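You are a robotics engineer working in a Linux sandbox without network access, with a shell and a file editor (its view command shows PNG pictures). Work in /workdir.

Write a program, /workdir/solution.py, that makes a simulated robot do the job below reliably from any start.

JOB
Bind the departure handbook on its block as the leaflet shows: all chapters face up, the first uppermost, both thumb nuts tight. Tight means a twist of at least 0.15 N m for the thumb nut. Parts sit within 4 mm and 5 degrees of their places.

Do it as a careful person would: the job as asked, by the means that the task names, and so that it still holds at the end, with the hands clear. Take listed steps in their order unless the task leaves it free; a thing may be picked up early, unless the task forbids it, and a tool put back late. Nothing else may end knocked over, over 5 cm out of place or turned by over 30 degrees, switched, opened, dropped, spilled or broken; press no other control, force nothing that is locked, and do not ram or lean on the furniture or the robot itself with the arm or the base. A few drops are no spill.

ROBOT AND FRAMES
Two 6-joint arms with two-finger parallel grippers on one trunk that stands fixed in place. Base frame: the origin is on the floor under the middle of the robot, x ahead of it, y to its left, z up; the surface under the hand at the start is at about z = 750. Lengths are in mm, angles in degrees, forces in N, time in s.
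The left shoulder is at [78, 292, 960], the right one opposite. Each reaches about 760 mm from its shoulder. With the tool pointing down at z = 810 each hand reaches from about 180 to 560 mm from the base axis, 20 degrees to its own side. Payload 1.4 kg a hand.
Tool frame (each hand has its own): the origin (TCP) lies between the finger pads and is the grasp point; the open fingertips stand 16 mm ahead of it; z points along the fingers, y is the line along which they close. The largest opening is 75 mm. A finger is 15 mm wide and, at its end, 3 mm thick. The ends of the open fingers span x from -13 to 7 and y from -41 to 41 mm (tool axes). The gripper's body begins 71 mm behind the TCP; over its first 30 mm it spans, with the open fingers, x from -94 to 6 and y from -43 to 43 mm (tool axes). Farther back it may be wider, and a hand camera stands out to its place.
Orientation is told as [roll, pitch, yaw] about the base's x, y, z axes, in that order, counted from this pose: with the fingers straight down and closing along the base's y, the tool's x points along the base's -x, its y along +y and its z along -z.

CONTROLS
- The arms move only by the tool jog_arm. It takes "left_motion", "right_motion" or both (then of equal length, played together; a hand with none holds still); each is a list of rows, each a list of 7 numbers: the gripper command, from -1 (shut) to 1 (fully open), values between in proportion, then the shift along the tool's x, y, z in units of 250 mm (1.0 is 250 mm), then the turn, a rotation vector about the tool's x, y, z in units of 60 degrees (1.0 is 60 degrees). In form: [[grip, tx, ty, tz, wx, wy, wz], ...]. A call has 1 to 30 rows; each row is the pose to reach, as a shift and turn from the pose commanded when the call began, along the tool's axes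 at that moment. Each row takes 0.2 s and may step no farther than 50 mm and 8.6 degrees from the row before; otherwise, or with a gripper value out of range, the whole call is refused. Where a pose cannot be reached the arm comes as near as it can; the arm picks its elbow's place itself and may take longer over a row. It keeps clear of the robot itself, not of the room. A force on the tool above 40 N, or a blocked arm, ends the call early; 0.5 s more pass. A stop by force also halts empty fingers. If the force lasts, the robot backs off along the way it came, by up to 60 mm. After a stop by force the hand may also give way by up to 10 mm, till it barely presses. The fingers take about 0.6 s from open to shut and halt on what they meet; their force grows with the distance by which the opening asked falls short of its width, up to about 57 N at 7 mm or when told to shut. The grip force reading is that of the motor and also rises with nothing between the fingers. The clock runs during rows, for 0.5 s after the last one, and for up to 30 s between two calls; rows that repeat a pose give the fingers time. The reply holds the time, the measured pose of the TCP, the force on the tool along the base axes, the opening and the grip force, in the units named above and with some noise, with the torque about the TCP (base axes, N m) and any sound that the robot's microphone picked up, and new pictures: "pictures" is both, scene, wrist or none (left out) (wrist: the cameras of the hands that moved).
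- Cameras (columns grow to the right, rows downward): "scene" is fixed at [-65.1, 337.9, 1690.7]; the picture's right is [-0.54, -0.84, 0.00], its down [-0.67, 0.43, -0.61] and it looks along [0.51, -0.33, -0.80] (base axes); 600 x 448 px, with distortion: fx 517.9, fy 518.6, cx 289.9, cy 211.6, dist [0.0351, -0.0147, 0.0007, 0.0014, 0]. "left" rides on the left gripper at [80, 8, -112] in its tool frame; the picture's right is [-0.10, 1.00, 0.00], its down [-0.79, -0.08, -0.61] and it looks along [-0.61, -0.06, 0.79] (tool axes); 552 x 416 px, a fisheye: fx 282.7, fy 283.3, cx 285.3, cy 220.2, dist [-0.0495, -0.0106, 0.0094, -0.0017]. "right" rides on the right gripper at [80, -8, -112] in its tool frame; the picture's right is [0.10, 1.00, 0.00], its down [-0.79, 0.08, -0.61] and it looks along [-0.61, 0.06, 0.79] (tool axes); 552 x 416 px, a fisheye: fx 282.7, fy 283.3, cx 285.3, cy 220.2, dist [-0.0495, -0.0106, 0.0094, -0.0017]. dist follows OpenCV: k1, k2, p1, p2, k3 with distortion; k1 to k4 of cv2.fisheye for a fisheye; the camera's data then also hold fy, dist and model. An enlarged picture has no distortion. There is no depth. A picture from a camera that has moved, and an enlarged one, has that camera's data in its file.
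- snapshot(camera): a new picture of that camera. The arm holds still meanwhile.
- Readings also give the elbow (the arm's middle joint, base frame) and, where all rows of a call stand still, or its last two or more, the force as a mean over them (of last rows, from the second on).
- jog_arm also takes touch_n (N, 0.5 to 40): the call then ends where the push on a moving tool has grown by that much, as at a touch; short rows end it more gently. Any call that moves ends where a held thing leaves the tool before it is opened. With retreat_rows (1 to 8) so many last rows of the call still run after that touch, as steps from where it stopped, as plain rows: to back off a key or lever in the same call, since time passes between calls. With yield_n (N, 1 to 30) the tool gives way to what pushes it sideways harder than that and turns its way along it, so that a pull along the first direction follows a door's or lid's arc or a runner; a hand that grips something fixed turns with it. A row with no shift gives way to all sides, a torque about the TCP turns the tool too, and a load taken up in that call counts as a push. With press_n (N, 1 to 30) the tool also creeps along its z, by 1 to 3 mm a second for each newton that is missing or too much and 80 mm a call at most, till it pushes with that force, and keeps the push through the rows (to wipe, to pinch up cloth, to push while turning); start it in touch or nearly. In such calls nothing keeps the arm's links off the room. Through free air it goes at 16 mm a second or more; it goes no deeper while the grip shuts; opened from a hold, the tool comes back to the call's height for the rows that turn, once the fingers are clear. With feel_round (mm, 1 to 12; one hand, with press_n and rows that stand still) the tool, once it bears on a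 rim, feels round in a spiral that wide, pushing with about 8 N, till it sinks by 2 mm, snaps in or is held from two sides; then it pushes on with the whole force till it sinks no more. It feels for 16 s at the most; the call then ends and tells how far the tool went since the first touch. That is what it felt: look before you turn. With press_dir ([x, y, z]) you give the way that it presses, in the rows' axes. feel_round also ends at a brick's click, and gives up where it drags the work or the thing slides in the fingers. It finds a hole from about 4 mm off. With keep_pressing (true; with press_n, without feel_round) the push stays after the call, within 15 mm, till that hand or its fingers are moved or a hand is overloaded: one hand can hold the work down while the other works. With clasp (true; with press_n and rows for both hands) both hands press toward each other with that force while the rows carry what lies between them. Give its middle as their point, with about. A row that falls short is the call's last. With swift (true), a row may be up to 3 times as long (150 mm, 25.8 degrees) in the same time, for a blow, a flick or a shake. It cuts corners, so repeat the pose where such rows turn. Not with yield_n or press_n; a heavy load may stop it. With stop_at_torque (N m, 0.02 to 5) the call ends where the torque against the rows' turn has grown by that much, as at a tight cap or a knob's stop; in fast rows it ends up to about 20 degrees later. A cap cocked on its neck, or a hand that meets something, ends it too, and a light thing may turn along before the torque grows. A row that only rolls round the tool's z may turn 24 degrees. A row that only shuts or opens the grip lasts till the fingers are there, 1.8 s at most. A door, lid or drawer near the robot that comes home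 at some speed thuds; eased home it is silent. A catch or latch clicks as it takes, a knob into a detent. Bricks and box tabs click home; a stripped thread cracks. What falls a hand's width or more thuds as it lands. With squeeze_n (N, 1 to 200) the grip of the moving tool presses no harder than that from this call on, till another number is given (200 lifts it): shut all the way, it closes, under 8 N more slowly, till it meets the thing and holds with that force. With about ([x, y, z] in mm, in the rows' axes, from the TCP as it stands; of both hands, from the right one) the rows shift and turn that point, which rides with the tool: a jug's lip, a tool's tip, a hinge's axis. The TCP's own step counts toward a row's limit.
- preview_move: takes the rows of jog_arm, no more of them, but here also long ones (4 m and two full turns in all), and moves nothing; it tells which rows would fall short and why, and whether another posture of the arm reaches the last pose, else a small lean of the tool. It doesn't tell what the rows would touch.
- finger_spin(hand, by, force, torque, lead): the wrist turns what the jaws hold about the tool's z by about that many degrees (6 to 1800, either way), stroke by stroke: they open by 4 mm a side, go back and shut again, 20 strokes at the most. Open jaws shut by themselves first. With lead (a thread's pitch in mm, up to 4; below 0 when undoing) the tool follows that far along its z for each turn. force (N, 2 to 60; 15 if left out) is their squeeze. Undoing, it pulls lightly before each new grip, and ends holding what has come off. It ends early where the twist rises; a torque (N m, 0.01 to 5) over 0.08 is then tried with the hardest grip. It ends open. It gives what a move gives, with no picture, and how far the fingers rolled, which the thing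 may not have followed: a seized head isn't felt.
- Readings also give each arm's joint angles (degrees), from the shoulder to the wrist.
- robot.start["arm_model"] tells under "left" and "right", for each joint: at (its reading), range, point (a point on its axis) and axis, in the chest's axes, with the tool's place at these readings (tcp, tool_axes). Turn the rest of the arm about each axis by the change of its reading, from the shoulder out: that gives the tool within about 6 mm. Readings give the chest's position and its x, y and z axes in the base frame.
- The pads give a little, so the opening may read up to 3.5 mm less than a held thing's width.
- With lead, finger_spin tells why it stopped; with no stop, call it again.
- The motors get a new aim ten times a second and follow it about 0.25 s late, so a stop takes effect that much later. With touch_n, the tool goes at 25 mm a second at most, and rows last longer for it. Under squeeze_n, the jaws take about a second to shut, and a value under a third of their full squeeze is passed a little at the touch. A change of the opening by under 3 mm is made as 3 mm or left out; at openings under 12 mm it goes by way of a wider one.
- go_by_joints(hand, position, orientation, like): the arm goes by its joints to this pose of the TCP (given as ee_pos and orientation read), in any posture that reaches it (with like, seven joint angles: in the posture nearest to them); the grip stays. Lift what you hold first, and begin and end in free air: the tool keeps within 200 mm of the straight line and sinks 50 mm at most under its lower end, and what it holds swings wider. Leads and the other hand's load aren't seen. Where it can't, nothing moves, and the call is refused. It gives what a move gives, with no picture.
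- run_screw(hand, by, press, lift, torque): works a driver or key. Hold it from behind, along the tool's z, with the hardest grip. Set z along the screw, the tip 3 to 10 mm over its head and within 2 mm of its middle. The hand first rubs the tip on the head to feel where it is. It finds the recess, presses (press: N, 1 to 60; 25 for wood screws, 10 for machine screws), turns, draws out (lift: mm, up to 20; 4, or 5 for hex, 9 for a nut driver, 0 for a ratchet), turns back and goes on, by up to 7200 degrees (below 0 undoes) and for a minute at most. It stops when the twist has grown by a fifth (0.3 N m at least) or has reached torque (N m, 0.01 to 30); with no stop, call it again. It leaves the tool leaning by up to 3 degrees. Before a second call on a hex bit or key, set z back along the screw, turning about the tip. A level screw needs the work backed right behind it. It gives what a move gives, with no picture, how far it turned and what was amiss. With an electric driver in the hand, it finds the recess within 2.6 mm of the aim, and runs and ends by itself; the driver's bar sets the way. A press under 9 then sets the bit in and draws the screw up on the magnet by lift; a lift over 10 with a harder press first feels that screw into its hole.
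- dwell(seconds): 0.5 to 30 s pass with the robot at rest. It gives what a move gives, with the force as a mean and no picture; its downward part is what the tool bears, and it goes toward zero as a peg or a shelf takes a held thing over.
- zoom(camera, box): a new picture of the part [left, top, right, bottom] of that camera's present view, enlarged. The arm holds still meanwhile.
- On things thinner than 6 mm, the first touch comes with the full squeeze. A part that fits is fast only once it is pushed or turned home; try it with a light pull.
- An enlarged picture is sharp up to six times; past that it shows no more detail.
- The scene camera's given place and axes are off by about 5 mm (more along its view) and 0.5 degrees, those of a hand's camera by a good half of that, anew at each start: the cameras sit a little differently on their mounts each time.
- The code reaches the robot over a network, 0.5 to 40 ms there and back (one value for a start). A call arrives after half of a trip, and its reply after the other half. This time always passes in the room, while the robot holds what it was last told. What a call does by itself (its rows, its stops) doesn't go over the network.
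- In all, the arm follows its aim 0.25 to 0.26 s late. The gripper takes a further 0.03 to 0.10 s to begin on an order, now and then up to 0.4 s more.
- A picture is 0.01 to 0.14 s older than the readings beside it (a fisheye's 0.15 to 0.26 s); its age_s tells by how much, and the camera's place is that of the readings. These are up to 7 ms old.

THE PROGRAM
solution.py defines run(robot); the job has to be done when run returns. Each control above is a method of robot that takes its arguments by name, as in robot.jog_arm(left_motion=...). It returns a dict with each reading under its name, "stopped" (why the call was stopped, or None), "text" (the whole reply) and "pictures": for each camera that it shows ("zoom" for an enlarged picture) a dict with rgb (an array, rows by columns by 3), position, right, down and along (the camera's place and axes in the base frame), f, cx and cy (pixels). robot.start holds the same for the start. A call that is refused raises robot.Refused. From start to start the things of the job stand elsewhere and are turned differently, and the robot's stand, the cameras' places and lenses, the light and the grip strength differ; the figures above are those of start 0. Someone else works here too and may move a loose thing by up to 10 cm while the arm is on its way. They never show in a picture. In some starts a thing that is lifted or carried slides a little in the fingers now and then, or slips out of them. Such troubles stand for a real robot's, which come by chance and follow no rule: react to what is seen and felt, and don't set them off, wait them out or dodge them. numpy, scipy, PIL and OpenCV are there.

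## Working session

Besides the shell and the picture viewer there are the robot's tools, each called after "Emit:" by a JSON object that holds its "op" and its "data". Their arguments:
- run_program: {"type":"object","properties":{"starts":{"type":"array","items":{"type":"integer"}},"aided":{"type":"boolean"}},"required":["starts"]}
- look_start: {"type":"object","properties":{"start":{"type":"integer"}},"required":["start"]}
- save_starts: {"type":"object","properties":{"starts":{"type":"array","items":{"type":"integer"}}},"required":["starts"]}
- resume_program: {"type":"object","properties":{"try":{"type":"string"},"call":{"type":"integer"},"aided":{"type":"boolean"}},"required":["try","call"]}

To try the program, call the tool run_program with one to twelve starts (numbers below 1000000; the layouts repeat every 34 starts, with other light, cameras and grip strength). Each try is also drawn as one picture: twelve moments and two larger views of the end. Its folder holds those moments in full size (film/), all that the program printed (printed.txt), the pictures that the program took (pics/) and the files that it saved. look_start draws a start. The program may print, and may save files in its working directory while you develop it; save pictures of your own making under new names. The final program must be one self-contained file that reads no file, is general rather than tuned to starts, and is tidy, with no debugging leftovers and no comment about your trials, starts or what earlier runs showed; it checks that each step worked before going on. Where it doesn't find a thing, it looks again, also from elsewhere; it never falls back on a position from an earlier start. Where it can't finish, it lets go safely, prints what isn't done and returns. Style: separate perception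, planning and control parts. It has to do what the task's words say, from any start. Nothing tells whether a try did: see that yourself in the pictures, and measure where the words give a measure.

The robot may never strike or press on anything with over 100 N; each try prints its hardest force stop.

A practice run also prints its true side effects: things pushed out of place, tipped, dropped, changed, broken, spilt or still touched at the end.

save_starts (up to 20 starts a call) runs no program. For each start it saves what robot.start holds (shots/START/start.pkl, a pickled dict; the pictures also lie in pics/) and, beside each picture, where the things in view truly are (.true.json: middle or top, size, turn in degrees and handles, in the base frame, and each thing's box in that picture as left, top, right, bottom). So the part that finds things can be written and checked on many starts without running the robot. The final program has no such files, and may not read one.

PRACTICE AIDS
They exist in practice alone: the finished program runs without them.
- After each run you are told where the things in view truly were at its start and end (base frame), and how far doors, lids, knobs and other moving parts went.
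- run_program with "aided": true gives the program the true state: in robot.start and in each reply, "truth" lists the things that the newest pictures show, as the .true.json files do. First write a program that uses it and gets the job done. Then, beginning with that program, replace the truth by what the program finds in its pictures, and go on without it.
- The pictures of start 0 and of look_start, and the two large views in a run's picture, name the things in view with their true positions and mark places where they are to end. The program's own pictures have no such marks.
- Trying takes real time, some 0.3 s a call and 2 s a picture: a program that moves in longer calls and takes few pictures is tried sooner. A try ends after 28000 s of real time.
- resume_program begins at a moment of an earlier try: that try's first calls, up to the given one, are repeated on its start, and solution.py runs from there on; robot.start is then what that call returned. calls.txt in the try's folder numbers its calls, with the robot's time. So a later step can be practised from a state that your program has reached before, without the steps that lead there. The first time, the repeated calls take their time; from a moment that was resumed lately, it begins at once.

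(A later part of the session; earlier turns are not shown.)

```bash
cd /workdir && ls && wc -l src/*.py && cat build.sh && cat src/14_fasteners.py
```

```text
__pycache__
build.sh
dev
out
pics
runs
shots
solution.py
src
src_ctx3
src_ctx4
src_ctx5
start0
  152 src/00_geometry.py
  269 src/10_vision.py
  278 src/12_things.py
  129 src/14_fasteners.py
   98 src/20_planning.py
  162 src/22_planning.py
  256 src/30_control.py
  232 src/34_stack.py
  359 src/38_clamp.py
   54 src/40_job.py
 1989 total
#!/bin/bash
# build.sh final | build.sh [extra dev files]
cd /workdir
if [ "$1" = final ]; then cat src/*.py | grep -v '#DBG$' > solution.py
else cat src/*.py dev/dbg.py "$@" > solution.py; fi
python3 -m py_compile solution.py && wc -l solution.py
def front_model(eye):
    """The front cover's outline and the band printed across it."""
    edges, face = Edges(), FRONT.thickness / 2
    edges.outline(*sheet_boxes(FRONT)[0], eye, "navy", 4.0)
    for x, side, colour in ((-57.6, 1, "yellow"), (-45.6, -1, "yellow"), (-34.9, -1, "red")):
        edges.line((x, -72, face), (x, 50, face), side * X, colour)
    edges.line((-57, 51.5, face), (-46, 51.5, face), -Y, "yellow", 2.0)
    edges.line((-45, 51.5, face), (-35, 51.5, face), -Y, "red", 2.0)
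    return edges


def find_front(view, guess):
    """The front cover, which lies level near a guessed pose."""
    spread = (8, 8, 6, 1.2, 1.2, 2)
    found = fit_edges(view, front_model, guess, (16, 9, 5, 3), spread)
    if found[1] > 0.75:
        return found
    guess, _ = search_plane(view, face_pattern(FRONT), guess, (120, 120), range(-30, 31, 4))[0]
    return best_of([found, fit_edges(view, front_model, guess, (24, 16, 9, 5, 3), spread)])


# The board's frame lies in the middle of its top, the strip's in its middle; x runs along them.
BOARD_HALF, BOARD_LEVEL = np.array([100.0, 55.0]), 758.0
STRIP_HALF = np.array([95.0, 9.0, 2.0])
STRIP_ON_RAILS = np.array([0.0, -25.0, 14.0])
STRIP_SEAT = Pose([0, 62, STACK + STRIP_HALF[2]])
NUT_RADIUS, NUT_HEIGHT = 12.0, 14.0
NUT_SEAT = STACK + 2 * STRIP_HALF[2] + NUT_HEIGHT / 2


def board_model(eye):
    edges = Edges()
    edges.outline((*-BOARD_HALF, TABLE - BOARD_LEVEL), (*BOARD_HALF, 0), eye, "wood")
    return edges


def find_board(view, near, extent=(220, 220)):
    around = patch(-BOARD_HALF - 15, BOARD_HALF + 15, 3)
    inside = (np.abs(around[:, :2]) < BOARD_HALF).all(1)
    pattern = [(around[inside], "wood", 1.0), (around[~inside], "wood", -0.8)]
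    guess, _ = search_plane(view, pattern, Pose([*near[:2], BOARD_LEVEL]), extent, range(-85, 91, 5), 4)[0]
    return fit_edges(view, board_model, guess, (16, 10, 6, 3), (10, 10, 6, 0.7, 0.7, 4))


def strip_model(eye):
    edges = Edges()
    for side in (-1, 1):
        edges.line(STRIP_HALF * (-1, side, 1), STRIP_HALF * (1, side, 1), -side * Y, "grey", 4.0)
    for hole in HOLES * X:
        near = np.degrees(np.arctan2(*(eye - hole)[1::-1]))
        edges.arc(hole + STRIP_HALF * Z, HOLE_RADIUS, near + np.arange(-60, 61, 15), 1, "grey")
    return edges


def find_strip(view, guess, extent=(24, 24), yaws=range(-6, 7, 2)):
    """The strip near a guessed pose, by its grey face with the two holes."""
    around = patch(-STRIP_HALF[:2] - 6, STRIP_HALF[:2] + 6, 1.0)
    inside = (np.abs(around) <= STRIP_HALF).all(1)
    hole = np.hypot(np.abs(around[:, 0]) - HOLES[1, 0], around[:, 1]) < HOLE_RADIUS
    pattern = [(around[inside & ~hole], "grey", 1.0), (around[~inside], "grey", -0.8),
               (around[hole], "grey", -0.3)]
    face = Pose(STRIP_HALF * Z)
    moved = search_plane(view, pattern, guess @ face, extent, yaws, 1.5)[0][0] @ face.inv
    return best_of(fit_edges(view, strip_model, start, (16, 10, 6, 3), (4, 4, 3, 0.5, 1.5, 2))
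                   for start in (moved, guess))


def find_strip_on_rails(view, board):
    """The strip on the rails along either side of the board."""
    return best_of(find_strip(view, board @ Pose(STRIP_ON_RAILS * (1, side, 1)), (24, 24), range(-15, 16, 3))
                   for side in (1, -1))


def nut_model(eye):
    """A nut's silhouette and the near rim of its top. It mirrors the room, so any colour counts."""
    edges, top = Edges(), np.sign(eye[2]) * NUT_HEIGHT / 2 * Z
    near = np.degrees(np.arctan2(eye[1], eye[0]))
    flank = np.degrees(np.arccos(min(1, NUT_RADIUS / np.hypot(eye[0], eye[1] + 1e-6))))
    angles = np.arange(-176.25, 180, 7.5)
    edges.arc(top, NUT_RADIUS, near + angles, -1, "any")
    edges.arc(-top, NUT_RADIUS, near + angles[np.abs(angles) < flank - 10], -1, "any")
    if np.hypot(eye[0], eye[1]) > 0.7 * abs(eye[2]):
        for side in (-1, 1):
            outward = turn(0, 0, near + side * flank) @ X
            edges.line(NUT_RADIUS * outward - top, NUT_RADIUS * outward + top, -outward, "any", 2.0)
    return edges


def spot_nuts(view, frame, extent):
    """Round brass spots in a frame's plane."""
    around = patch((-22, -22), (22, 22), 2)
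    radius = np.linalg.norm(around, axis=1)
    pattern = [(around[radius < NUT_RADIUS], "brass", 1.0),
               (around[(radius > NUT_RADIUS + 3) & (radius < 22)], "brass", -1.0)]
    spots = search_plane(view, pattern, frame, extent, [0], 2, 4)
    dbg("spots", [(spot.p.round(), round(score, 2)) for spot, score in spots]) #DBG
    return [spot for spot, score in spots if score > 0.35]


BORE = [] #DBG
def shows_bore(view, face):
    """Whether a face of a nut is the flat one with the dark bore, and not the dome."""
    ring = np.array([turn(0, 0, a) @ X for a in range(0, 360, 20)])
    middles = patch((-2, -2), (2, 2), 0.4)[:, None]
    bore, *around = (tone(view.colours(face @ (middles + radius * ring)))[2]
                     for radius in (1.8, 3.7, 5.5, 7, 8.5))
    BORE.append(np.median(around[0] - bore - np.ptp(around, axis=0), axis=1).max()) #DBG
    return np.median(around[0] - bore - np.ptp(around, axis=0), axis=1).max() > 0.15


def find_nut(view, guess, spread):
    """A nut seen close up, with z toward its dome. A pose unlike the guess must fit clearly better."""
    ray, spread = unit(guess.p - view.pose.p), (spread,) * 3 + (15, 15, 1)
    tilts = [turn(0, 0, a) @ turn(35, 0, 0) for a in range(0, 360, 60)]
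    tilts += [turn(0, 0, a) @ turn(90, 0, 0) for a in range(0, 180, 30)]
    nut, support = guess, 0.0
    for shift, R in itertools.product((0 * Z, -5 * Z, 10 * ray, -10 * ray), [guess.R, np.eye(3)] + tilts):
        fit = fit_edges(view, nut_model, Pose(guess.p + shift, R), (36, 24, 14, 8, 5), spread)
        if fit[1] > support + 0.05:
            nut, support = fit
        if support > 0.9:
            break
    over = Pose(R=turn(180, 0, 0))
    nut = nut @ over if nut.axis @ ray > 0 else nut
    if nut.axis @ ray > -0.25:
        return nut @ over if nut.axis @ guess.axis < 0 else nut, support
    return nut @ over if shows_bore(view, nut @ Pose(NUT_HEIGHT / 2 * Z)) else nut, support
```

```bash
cd /workdir && cat src/22_planning.py
```

```text
TRAVEL_LEVEL = 912.0
WELL_BENT = 40.0    # an elbow that is straighter follows its aim badly
NUT_IN_HAND = np.array([-1.0, 0.0, 11.0])
NUT_HOVER, NUT_OPENING, NUT_WIDTHS = 30.0, 40.0, (21.0, 27.0)
HEAD = [] #DBG


def pointing_down(position, yaw):
    return Pose(position, turn(0, 0, yaw) @ TOOL_DOWN)


def heading(tool):
    return Pose(R=tool.R @ TOOL_DOWN).yaw


def wrist_range(arm, position):
    """The least and the greatest heading of a tool that points down."""
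    out = position - arm.chain.points[0]
    bearing = np.degrees(np.arctan2(out[1], out[0]))
    return bearing - 115, bearing + 115


def leaning(arm, pose, most=32.0):
    """The joint angles for a pose, with the tool leaning outward as little as keeps the elbow bent."""
    axis = np.cross(unit((pose.p - arm.chain.points[0]) * (1, 1, 0)), Z)
    near = np.r_[0, 30, 90, 50, 90, np.clip(heading(pose), -100, 100)]
    found, low, high, lean = None, 0.0, most, 0.0
    while high - low > 0.3:
        leant = Pose(pose @ NUT_IN_HAND, turn(*(axis * lean)) @ pose.R) @ Pose(-NUT_IN_HAND)
        q, miss = arm.solve(leant, near)
        reached = miss < 1 and arm.chain.room(q) > 3
        found = q if reached else found
        low, high = (low, lean) if reached and q[ELBOW] > WELL_BENT else (lean, high)
        lean = (low + high) / 2
    if found is None:
        raise Trouble(f"the {arm.hand} arm does not reach {pose.p.round()}")
    return found


def plan_travel(arm, goal):
    """Up, across and down to a pose of the tool, as joint angles; a near one is reached directly."""
    def column(pose):
        rise = max(0.0, TRAVEL_LEVEL - pose.p[2])
        return [leaning(arm, pose.shifted(z * Z)) for z in np.linspace(0, rise, int(rise / 40) + 2)]

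    shift, rotation = arm.pose.way_to(goal)
    if np.hypot(*shift[:2]) < 12 and abs(shift[2]) < 40 and np.linalg.norm(rotation) < 40:
        return [leaning(arm, goal)]
    return column(arm.pose)[1:] + column(goal)[::-1]


def plan_strip_grasp(arm, strip):
    """The tool's pose across the strip's middle, leaning along it as far as the reach demands."""
    for lean in range(8, 33, 4):
        grasp = Pose([0, 0, 10], turn(0, -lean, 0) @ TOOL_DOWN)
        q, miss = arm.solve((strip @ grasp).shifted((10, 0, 40)))
        if miss < 1 and arm.chain.room(q) > 3 and q[ELBOW] > WELL_BENT:
            return grasp
    raise Trouble("the clamping strip lies out of reach")


def post_boxes(book):
    """The posts with room for their nuts, as (frame, low, high)."""
    return [(book, hole + (-13, -13, STACK), hole + (13, 13, STACK + 19)) for hole in HOLES]


def book_boxes(book):
    """The block, the full stack and the posts."""
    return [(book, (-114, -85, TABLE - BOOK_LEVEL), (114, 82, 0)),
            (book, (-HALF_LENGTH, -85, 0), (HALF_LENGTH, HALF_WIDTH, STACK + 4)), *post_boxes(book)]


def far_side(book):
    """The space behind the block, where the leaflet and other things stand."""
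    return book, (150, -900, -100), (900, 900, 40)


def board_boxes(board):
    rails = [(board, (x - 4, -45, 0), (x + 4, -5, 12)) for x in (-64, 64)]
    return rails + [(board, (*-BOARD_HALF, -50), (*BOARD_HALF, 0))]


def hand_clearance(tool, boxes):
    """Sums the gaps between the hand and each box: wide ones count no more, and overlaps threefold."""
    parts = hand_parts(NUT_OPENING) + [box_corners((62, -12, -140), (105, 28, -100))]
    points = tool @ np.vstack([np.linspace(a, b, 8) for corners in parts
                               for a, b in itertools.combinations(corners, 2)])
    total = 0.0
    for frame, low, high in boxes:
        local = frame.inv @ points
        gap = np.maximum(low - local, local - high).max(1).min()
        total += min(10.0, gap, 3 * gap + 8)
    return total


def attitudes(arm, point, tilt):
    """How the tool may stand over a nut. It pitches for one that is tilted too far to fall flat."""
    pitches, count = ((0, -42, 33), 25) if tilt > 50 else ((0,), 41)
    for yaw, pitch in itertools.product(np.linspace(*wrist_range(arm, point), count)[1:-1], pitches):
        pose = pointing_down(point + 20 * Z, yaw) @ Pose(R=turn(0, pitch, 0))
        with contextlib.suppress(Trouble):
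            yield arm.pose_at(leaning(arm, pose, 3 if pitch else 32)).R


def around_nut(nut, R):
    """The tool's pose that grips a nut: high where it leans on something, deep where it is on edge."""
    rise = np.interp(tilt_of(nut), (9, 11, 50, 70), (0, 3.5, 3.5, -3)) + 0.1 * tilt_of(Pose(R=R))
    return Pose(nut.p + rise * Z, R) @ Pose(-NUT_IN_HAND)


def plan_nut_grip(camera, nut, boxes):
    """The tool's axes for gripping a nut: from above its dome, clear of the boxes and in view."""
    solids = [Solid(frame @ box_corners(*box)) for frame, *box in boxes]
    around, options = nut.p + patch((-16, -16), (16, 16), z=3), []
    for R in attitudes(camera.arm, nut.p, angle_between(nut.axis, Z)):
        tool = around_nut(nut, R)
        eye = tool @ camera.place.p + NUT_HOVER * Z
        hidden = np.any([solid.hides(eye, around) for solid in solids], 0).mean()
        askew = abs(angle_between(R[:, 1], nut.axis) - 90)
        faults = (1.5 * max(askew - 5, 0) + 15 * hidden + 0.01 * abs(heading(tool) - 50)
                  + 0.4 * min(tilt_of(tool), 20) + 0.4 * max(angle_between(nut.axis, -tool.axis), 40))
        options.append((R, hand_clearance(tool, boxes) - faults))
        HEAD.append((round(options[-1][1], 1), round(heading(tool)), round(tilt_of(tool)), round(hand_clearance(tool, boxes), 1), round(askew), round(hidden, 2))) #DBG
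    if not options:
        raise Trouble("a thumb nut lies out of reach")
    return best_of(options)[0]


def plan_set_down(arm, spot, held, boxes):
    """The tool's pose that holds a nut just over a spot, as nearly dome up as it can."""
    options = []
    for R in attitudes(arm, spot, angle_between(held.axis, -Z)):
        tilt = angle_between(R @ held.axis, Z)
        depth = np.abs(turn(tilt, 0, 0) @ Z) @ (0, NUT_RADIUS, NUT_HEIGHT / 2)
        tool = Pose(spot + (depth + 1.5) * Z, R) @ Pose(-held.p * (1, 0, 1))
        faults = 0.4 * min(tilt_of(tool), 20) + 0.4 * max(tilt, 40) + 0.01 * abs(heading(tool) - 50)
        options.append((tool, hand_clearance(tool, boxes) - faults))
    if not options:
        raise Trouble("there is no spot within reach to set the thumb nut down")
    return best_of(options)[0]


def plan_stroke(arm, position, most):
    """Joint angles that turn the tool clockwise on the spot, as far as it need not lean by more."""
    least, greatest = wrist_range(arm, position)
    stroke = []
    for yaw in np.linspace(greatest, least, 21):
        try:
            stroke.append(leaning(arm, pointing_down(position, yaw) @ Pose(-NUT_IN_HAND * X), most))
        except Trouble:
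            break
    if len(stroke) < 3:
        raise Trouble("a post stands too far off to turn a nut on it")
    return stroke[:-1:2] + stroke[-1:]


def plan_back_stroke(arm, stroke):
    """The way back from a stroke, lifted so that the fingertips pass over the nut and the strip."""
    back = [arm.q, arm.q] + [q for q in stroke[:0:-1] if q[ROLL] > arm.q[ROLL] + 5] + stroke[:1]
    return [leaning(arm, arm.pose_at(q).shifted(18 * Z)) for q in back]
```

```bash
cd /workdir && cat src/38_clamp.py
```

```text
class Clamper:
    """Puts on the clamping strip and the thumb nuts, with one hand and by that hand's camera."""

    # Where to look for loose parts, from the book's middle, and where to aim, from a post.
    LOOKOUTS = [(-50, 200), (40, 230), (-150, 200), (-50, 340), (-130, 40), (40, 60), (-90, -140)]
    AIMS = np.array([[0, 0, 0], [0, 0, 0], [-1.2, 0, 0], [1.2, 0, 0], [0, 1.2, 0], [0, -1.2, 0],
                     [1.7, 1.7, 0], [-1.7, -1.7, 0], [1.7, -1.7, 0], [-1.7, 1.7, 0]])
    SEATED, TIGHT = 0.12, 0.22    # N m; the second leaves a margin over the 0.15 asked for
    LIGHT_GRIP = 22.0             # N

    def __init__(self, eye):
        self.eye, self.arm = eye, eye.arm
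        self.cover = self.board = self.overview = self.strip_grasp = None
        self.book_in_cover = place_of(FRONT).inv
        self.begun, self.tight = set(), set()
        self.frictions = [0.09]    # N m that the wrist reads when it turns freely

    @property
    def book(self):
        return self.cover @ self.book_in_cover

    def travel(self, goal):
        pace = dict(step=16, swing=4) if self.arm.holding else dict(step=35, swing=7)
        self.arm.move(*plan_travel(self.arm, goal), **pace)

    def see_cover(self, held=None):
        """Measures where the book is. A held part's box, in the tool's frame, hides some of it."""
        boxes = [(self.book @ STRIP_SEAT, -STRIP_HALF, STRIP_HALF)]
        if held:
            boxes.append((self.arm.pose @ held[0], *held[1:]))
        cover, support = find_front(self.eye.look().behind(boxes), self.cover)
        note(S=cover) #DBG
        dbg(TAG[0], "cover", ps(cover), support) #DBG
        if support < 0.55:
            raise Trouble("the front cover is not seen")
        self.cover = cover

    def arrive(self, goal, held=None):
        """Goes to a pose over the book and takes the tool's true tilt from the cover."""
        over_book = self.book.inv @ goal.p
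        self.travel(goal)
        tag("arrive") #DBG
        self.see_cover(held)
        self.cover = self.arm.level(self.cover)
        if np.linalg.norm(self.book @ over_book - goal.p) > 7:
            self.travel(Pose(self.book @ over_book, goal.R))
        self.see_cover(held)

    def search(self, find, name):
        """Looks over the table from one place after another, till find(view) gives a pose."""
        self.arm.opening = NUT_OPENING
        for x, y in self.LOOKOUTS:
            self.travel(self.arm.pose_at(plan_view(self.eye, self.book @ (x, y, -55), 300 * Z, TOOL_DOWN)))
            tag("round") #DBG
            view = self.overview = self.eye.look()
            board, support = find_board(view.behind(book_boxes(self.book)), self.book @ (0, 230, 0))
            dbg("board", ps(board), support) #DBG
            if support > 0.55:
                self.board = board
            found = find(view)
            if found:
                return found
        raise Trouble(f"no {name} is found")

    def grip(self, tool, widths, name, squeeze=200):
        arm = self.arm
        arm.move(leaning(arm, tool), step=8)
        arm.trim(tool, NUT_IN_HAND, (1.5, 1.5, 1.5, 0.9, 0.9, 2), 6)
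        arm.set_opening(0, squeeze_n=squeeze)
        if arm.width > widths[1] - 2:
            dbg("STILL WIDE", arm.width, arm.reply[arm.hand + "_gripper_force"]) #DBG
            arm.set_opening(0)
        dbg("shut", arm.width, ps(tool.inv @ arm.pose)) #DBG
        if not widths[0] < arm.width < widths[1]:
            self.let_go()
            raise Trouble(f"the fingers missed the {name}")

    def let_go(self, opening=NUT_OPENING):
        self.arm.set_opening(opening)
        self.arm.move(leaning(self.arm, self.arm.pose.shifted(35 * Z)), step=10)

    def lower_onto(self, seat, measure, box, holes, press):
        """Lowers a held part onto the posts, pressing with some newtons.

        measure() gives the pose of its lower face in the hand, and seat is that face's pose on the
        tips, in the book's frame. Its box and holes are given in that face's frame.
        """
        arm = self.arm
        for aim in self.AIMS @ seat.R.T:
            held = measure()
            rate = arm.jacobian(held.p)[:3, SHOULDER]
            slope, shoulder = rate / rate[2], np.eye(6)[SHOULDER]
            for attempt in range(8):
                tag("align") #DBG
                goal = (self.book @ seat).shifted(aim + 3.5 * slope) @ held.inv
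                if np.linalg.norm(goal.p - arm.pose.p) > 7:
                    arm.move(leaning(arm, goal.shifted(2 * slope)), step=8)
                else:
                    arm.trim(goal, held.p, (0.4, 0.4, 1.6, 1.2, 1.2, 0.5 if len(holes) > 1 else 4), 2)
                self.see_cover((held, *box))
                off = arm.pose @ held @ holes - self.book @ seat @ holes
                miss = np.linalg.norm(off - off[:, 2:] * slope - aim, axis=1).max()
                dbg("  off", off.ravel(), "miss", miss) #DBG
                if 0.8 < off[:, 2].min() < 8 and miss < 0.7 + 0.05 * attempt:
                    break
            dip = -(off[:, 2].mean() + 9) / rate[2] + arm.lead_for(arm.q, -press * Z, held.p)[SHOULDER]
            arm.follow(np.linspace(arm.q, arm.q + dip * shoulder, 8)[1:], learn=False)
            tag("down") #DBG
            self.see_cover((held, *box))
            height = (arm.pose @ held.p - self.book @ seat.p)[2]
            dbg("DOWN", aim, arm.pose @ held.p - self.book @ seat.p, arm.force) #DBG
            if height < -3.5:
                return
            arm.nudge((4 - height) / rate[2] * shoulder)
        raise Trouble("it does not go onto the post")

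    def recover(self):
        if not self.arm.holding:
            self.arm.set_opening(NUT_OPENING)
        self.travel(self.arm.pose.shifted(max(1.0, TRAVEL_LEVEL - self.arm.pose.p[2]) * Z))

    def finish(self):
        """Parks the hand; a part that it still holds is laid on the front cover first."""
        if self.arm.holding:
            self.travel(pointing_down(self.cover @ (0, 0, 21), 0))
            self.let_go()
        self.arm.opening = Arm.WIDEST
        self.arm.move(plan_rise(self.arm), plan_rest(self.arm), step=35, swing=7)

    # ---- the clamping strip ----

    def find_loose_strip(self, view):
        if self.board:
            strip, support = find_strip_on_rails(view, self.board)
            dbg("strip", ps(strip), support) #DBG
            if support > 0.6:
                return strip
        return None

    def take_strip(self):
        strip = self.search(self.find_loose_strip, "clamping strip")
        grasp = self.strip_grasp = plan_strip_grasp(self.arm, strip)
        self.travel((strip @ grasp).shifted(35 * Z))
        tag("strip") #DBG
        strip, support = find_strip(self.eye.look(), strip)
        note(S=strip) #DBG
        dbg("strip", ps(strip), support) #DBG
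        if support < 0.6:
            raise Trouble("the clamping strip is not where it was seen")
        self.arm.move((strip @ grasp).shifted(18 * Z), step=10)
        self.grip(strip @ grasp, (14, 20), "clamping strip")

    def see_held_strip(self):
        """The pose of the held strip's lower face in the tool's frame."""
        arm = self.arm
        strip, _ = find_strip(self.eye.last, arm.pose @ self.strip_grasp.inv)
        view = self.eye.close_up(strip @ (HOLES * X), 24)
        strip, support = fit_edges(view, strip_model, strip, (16, 10, 6, 3), (3, 2, 3, 0.5, 1.5, 2))
        note(S=strip) #DBG
        dbg("held", ps(arm.pose.inv @ strip @ self.strip_grasp), support) #DBG
        if support < 0.6:
            raise Trouble("the clamping strip is not seen in the hand")
        return arm.pose.inv @ strip @ Pose(-STRIP_HALF * Z)

    def put_on_strip(self):
        if not self.arm.holding:
            self.take_strip()
        box = np.array([-STRIP_HALF - 1, STRIP_HALF + 1])
        held, seat = (self.strip_grasp.inv, *box), Pose(TIPS.mean(0))
        self.arrive((self.book @ seat @ self.strip_grasp).shifted((0, 62, 16)), held)
        book, score = find_posts(self.eye.close_up(self.book @ TIPS, 24), self.book, by_span=False)
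        note(book=book) #DBG
        dbg("posts", ps(self.cover.inv @ book), score, turn_of(self.arm.slant)) #DBG
        if score < 0.55:
            raise Trouble("the posts are not seen")
        self.book_in_cover = self.cover.inv @ book
        self.arm.move((self.book @ seat @ self.strip_grasp).shifted(12 * Z), step=12)
        self.see_cover(held)
        self.lower_onto(seat, self.see_held_strip, box + STRIP_HALF * Z, HOLES * X, 0.5)
        self.let_go(34)

    def strip_lies_in_place(self):
        self.arrive(self.book @ STRIP_SEAT @ Pose(55 * Z, turn(0, -8, 0) @ TOOL_DOWN))
        strip, support = find_strip(self.eye.last, self.book @ STRIP_SEAT)
        note(S=strip) #DBG
        dbg("strip lies", ps((self.book @ STRIP_SEAT).inv @ strip), support) #DBG
        return support > 0.5 and strip.sits_at(self.book @ STRIP_SEAT)

    # ---- the thumb nuts ----

    def find_loose_nut(self, view):
        """A nut on the table or the board or, seen from right over the book, on its cover."""
        table = Pose([*(view.pose.p[:2] + (50, 0)), TABLE + 11])
        planes = [(book_boxes(self.book), table, (170, 200), 0.55)]
        if np.hypot(*(view.pose.p - self.cover.p)[:2]) < 150:
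            planes.append((post_boxes(self.book), self.cover @ Pose(11 * Z), (105, 74), 0.75))
        for boxes, plane, extent, enough in planes:
            for spot in spot_nuts(view.behind(boxes), plane, extent):
                nut, support = find_nut(self.eye.close_up(spot.p, 40).behind(boxes), spot, 4.0)
                note(S=nut) #DBG
                dbg("loose", nut.p, angle_between(nut.axis, Z), BORE[-1:], support) #DBG
                if support > enough:
                    return nut
        return None

    def obstacles(self):
        return book_boxes(self.book) + (board_boxes(self.board) if self.board else [])

    def take_nut(self, nut):
        """Picks up a nut. Returns its pose in the hand."""
        arm, eye, boxes = self.arm, self.eye, self.obstacles()
        for _ in range(3):
            R, expected = plan_nut_grip(eye, nut, boxes), nut.axis
            self.travel(around_nut(nut, R).shifted(NUT_HOVER * Z))
            tag("nut") #DBG
            fits = [find_nut(eye.close_up(spot.p, 70).behind(book_boxes(self.book)), Pose(spot.p, nut.R), 3.0)
                    for spot in spot_nuts(eye.look(), Pose(nut.p), (20, 20))[:1]]
            if not fits or fits[0][1] < 0.55:
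                raise Trouble("the thumb nut is not where it was seen")
            nut = fits[0][0]
            note(S=nut) #DBG
            dbg("nut", nut.p, angle_between(nut.axis, Z), fits[0][1], "yaw", heading(arm.pose), "lean", tilt_of(arm.pose), "bore", BORE[-1:], max(HEAD)); HEAD.clear(); BORE.clear() #DBG
            if angle_between(nut.axis, expected) < 15:
                break
        tool = around_nut(nut, R)
        arm.move(leaning(arm, tool.shifted(18 * Z)), step=10)
        self.grip(tool, NUT_WIDTHS, "thumb nut")
        return arm.pose.inv @ nut

    def see_held_nut(self):
        """The pose of the held nut's lower face in the tool's frame."""
        arm = self.arm
        guess = Pose(arm.pose @ NUT_IN_HAND)
        nut, support = find_nut(self.eye.close_up(guess.p, 56), guess, 3.0)
        held = arm.pose.inv @ (nut if support > 0.4 else guess @ Pose(R=turn(0, 30, 0)))
        note(S=nut) #DBG
        dbg("held", held.p, angle_between(held.axis, -Z), BORE[-1:], support) #DBG
        if angle_between(held.axis, -Z) > 7 or np.linalg.norm(held.p - NUT_IN_HAND) > 5:
            self.set_nut_down(held)
            raise Trouble("the thumb nut does not sit square in the fingers")
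        return Pose(held @ (-NUT_HEIGHT / 2 * Z), TOOL_DOWN)

    def set_nut_down(self, held):
        """Lets the held nut settle on a free spot of the board."""
        spots = self.board @ patch((-70, 24), (70, 24), 10) if self.board else self.cover @ [1.5 * Z]
        taken = [self.overview.share(spot + patch((-30, -30), (30, 30), 3, 10), "brass") for spot in spots]
        spot = spots[np.argmin(1000 * np.array(taken) + 0.02 * np.abs(spots[:, 0] - 400))]
        tool = plan_set_down(self.arm, spot, held, self.obstacles() + [far_side(self.book)])
        tag("setdown") #DBG
        self.travel(tool.shifted(20 * Z))
        self.arm.move(leaning(self.arm, tool), step=6)
        dbg("setdown", spot, "yaw", heading(tool), "lean", tilt_of(tool), "tilt", angle_between((tool @ held).axis, Z), self.arm.force, self.arm.pose.p - tool.p, [(t["centre"], t["tilt"]) for t in truth(self.arm.reply, "nut")]) #DBG
        self.let_go()

    def fetch_nut(self):
        """Takes a nut, and sets it down to take it anew till it sits square in the fingers."""
        for _ in range(8):
            held = self.take_nut(self.search(self.find_loose_nut, "loose thumb nut"))
            if angle_between(held.axis, -Z) < 10 and tilt_of(self.arm.pose) < 2:
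                return
            self.set_nut_down(held)
        raise Trouble("the thumb nut does not come to sit square in the fingers")

    def over_post(self, post, height):
        """The tool's pose at the start of a stroke, with the held nut's middle over a tip."""
        tip = self.book @ TIPS[post]
        return pointing_down(tip + height * Z, wrist_range(self.arm, tip)[1] - 4) @ Pose(-NUT_IN_HAND)

    def nut_height(self, post):
        """How far the nut on a post stands above its seat, or None where there is none."""
        self.arrive(self.over_post(post, 32))
        seat = self.book @ Pose(HOLES[post] + NUT_SEAT * Z)
        view = self.eye.close_up(seat.p, 60)
        nut, support = best_of(fit_edges(view, nut_model, seat @ Pose(z * Z), (24, 14, 8, 5), (0.7, 0.7, 4, 2, 2, 1))
                               for z in (0, 5, 10))
        note(S=nut) #DBG
        dbg("seated", ps(seat.inv @ nut), support) #DBG
        return (seat.inv @ nut).p[2] if support > 0.5 else None

    def set_nut_on(self, post):
        box, hover = ((-13, -13, -1), (13, 13, NUT_HEIGHT + 1)), self.over_post(post, 23)
        self.arrive(hover, (Pose(NUT_IN_HAND + NUT_HEIGHT / 2 * Z, TOOL_DOWN), *box))
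        seat = Pose(TIPS[post], turn(0, 0, heading(hover) - self.book.yaw))
        self.lower_onto(seat, self.see_held_nut, box, np.zeros((1, 3)), 4.0)

    def put_on_nut(self, post):
        if post in self.begun and not self.arm.holding and self.nut_height(post) is not None:
            self.grip_on(post, self.LIGHT_GRIP)
        else:
            if not self.arm.holding:
                self.fetch_nut()
            self.begun.add(post)
            self.set_nut_on(post)
        try:
            self.screw_down(post)
        finally:
            if self.arm.holding:
                self.let_go()
        self.tight.add(post)

    def grip_on(self, post, squeeze):
        self.grip(self.over_post(post, -2.5), NUT_WIDTHS, "thumb nut", squeeze)

    def screw_down(self, post):
        """Runs the gripped nut down stroke by stroke, and tightens it once it resists."""
        arm, turned = self.arm, 0.0
        arm.play([arm.aim], squeeze_n=self.LIGHT_GRIP)
        while turned < 11 * 360:
            stroke = plan_stroke(arm, self.book @ TIPS[post] + 8 * Z, 2 if turned < 180 else 10)
            try:
                arm.swing(stroke[1:], learn=False, stop_at_torque=self.SEATED)
                resists = False
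            except Resisted:
                resists = True
            turned += max(stroke[0][ROLL] - arm.q[ROLL], 45)
            dbg("stroke", round(turned), resists, arm.width, arm.pose.p - self.book @ TIPS[post], tilt_of(arm.pose), arm.moment, round(time.time() - T0), [(t["centre"], t["yaw"], t["tilt"]) for t in truth(arm.reply, "nut") if t["centre"][2] > 800]) #DBG
            if turned > QUICK: return #DBG
            arm.set_opening(NUT_OPENING)
            arm.swing(plan_back_stroke(arm, stroke))
            self.frictions.append(-arm.moment[2])
            tag("stroke") #DBG
            self.see_cover()
            if (resists or turned > 7 * 360) and self.tighten(post):
                return
            self.grip_on(post, self.LIGHT_GRIP)
        raise Trouble("the thumb nut does not get tight")

    def tighten(self, post):
        """Twists a seated nut on bit by bit with the hardest grip. Returns whether it got tight."""
        arm, twists = self.arm, [0.0]
        self.grip_on(post, 200)
        try:
            for q in plan_stroke(arm, arm.pose @ (NUT_IN_HAND * X), 10)[1:7]:
                arm.move(q, learn=False)
                arm.wait()
                twists.append(arm.moment[2] - np.mean(self.frictions))
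                dbg("tighten", twists[-1], np.mean(self.frictions), arm.q[5], arm.width, (arm.aim - arm.aim_for(arm.q)).round(1), [(t["centre"], t["yaw"]) for t in truth(arm.reply, "nut") if t["centre"][2] > 800]) #DBG
                if twists[-1] > self.TIGHT + 0.05 or min(twists[-2:]) > self.TIGHT:
                    return True
                if twists[-1] < self.SEATED / 3:
                    break
            return False
        finally:
            self.let_go()

    def retighten(self):
        """Tightening one nut presses the stack together and may ease the other."""
        if QUICK < 2000: return #DBG
        for post in range(len(TIPS)):
            self.arrive(self.over_post(post, 32))
            if not self.tighten(post):
                self.put_on_nut(post)

    def nut_sits_tight(self, post):
        height = self.nut_height(post) if post in self.tight else None
        if QUICK < 2000: return height is not None #DBG
        return height is not None and height < 3
```

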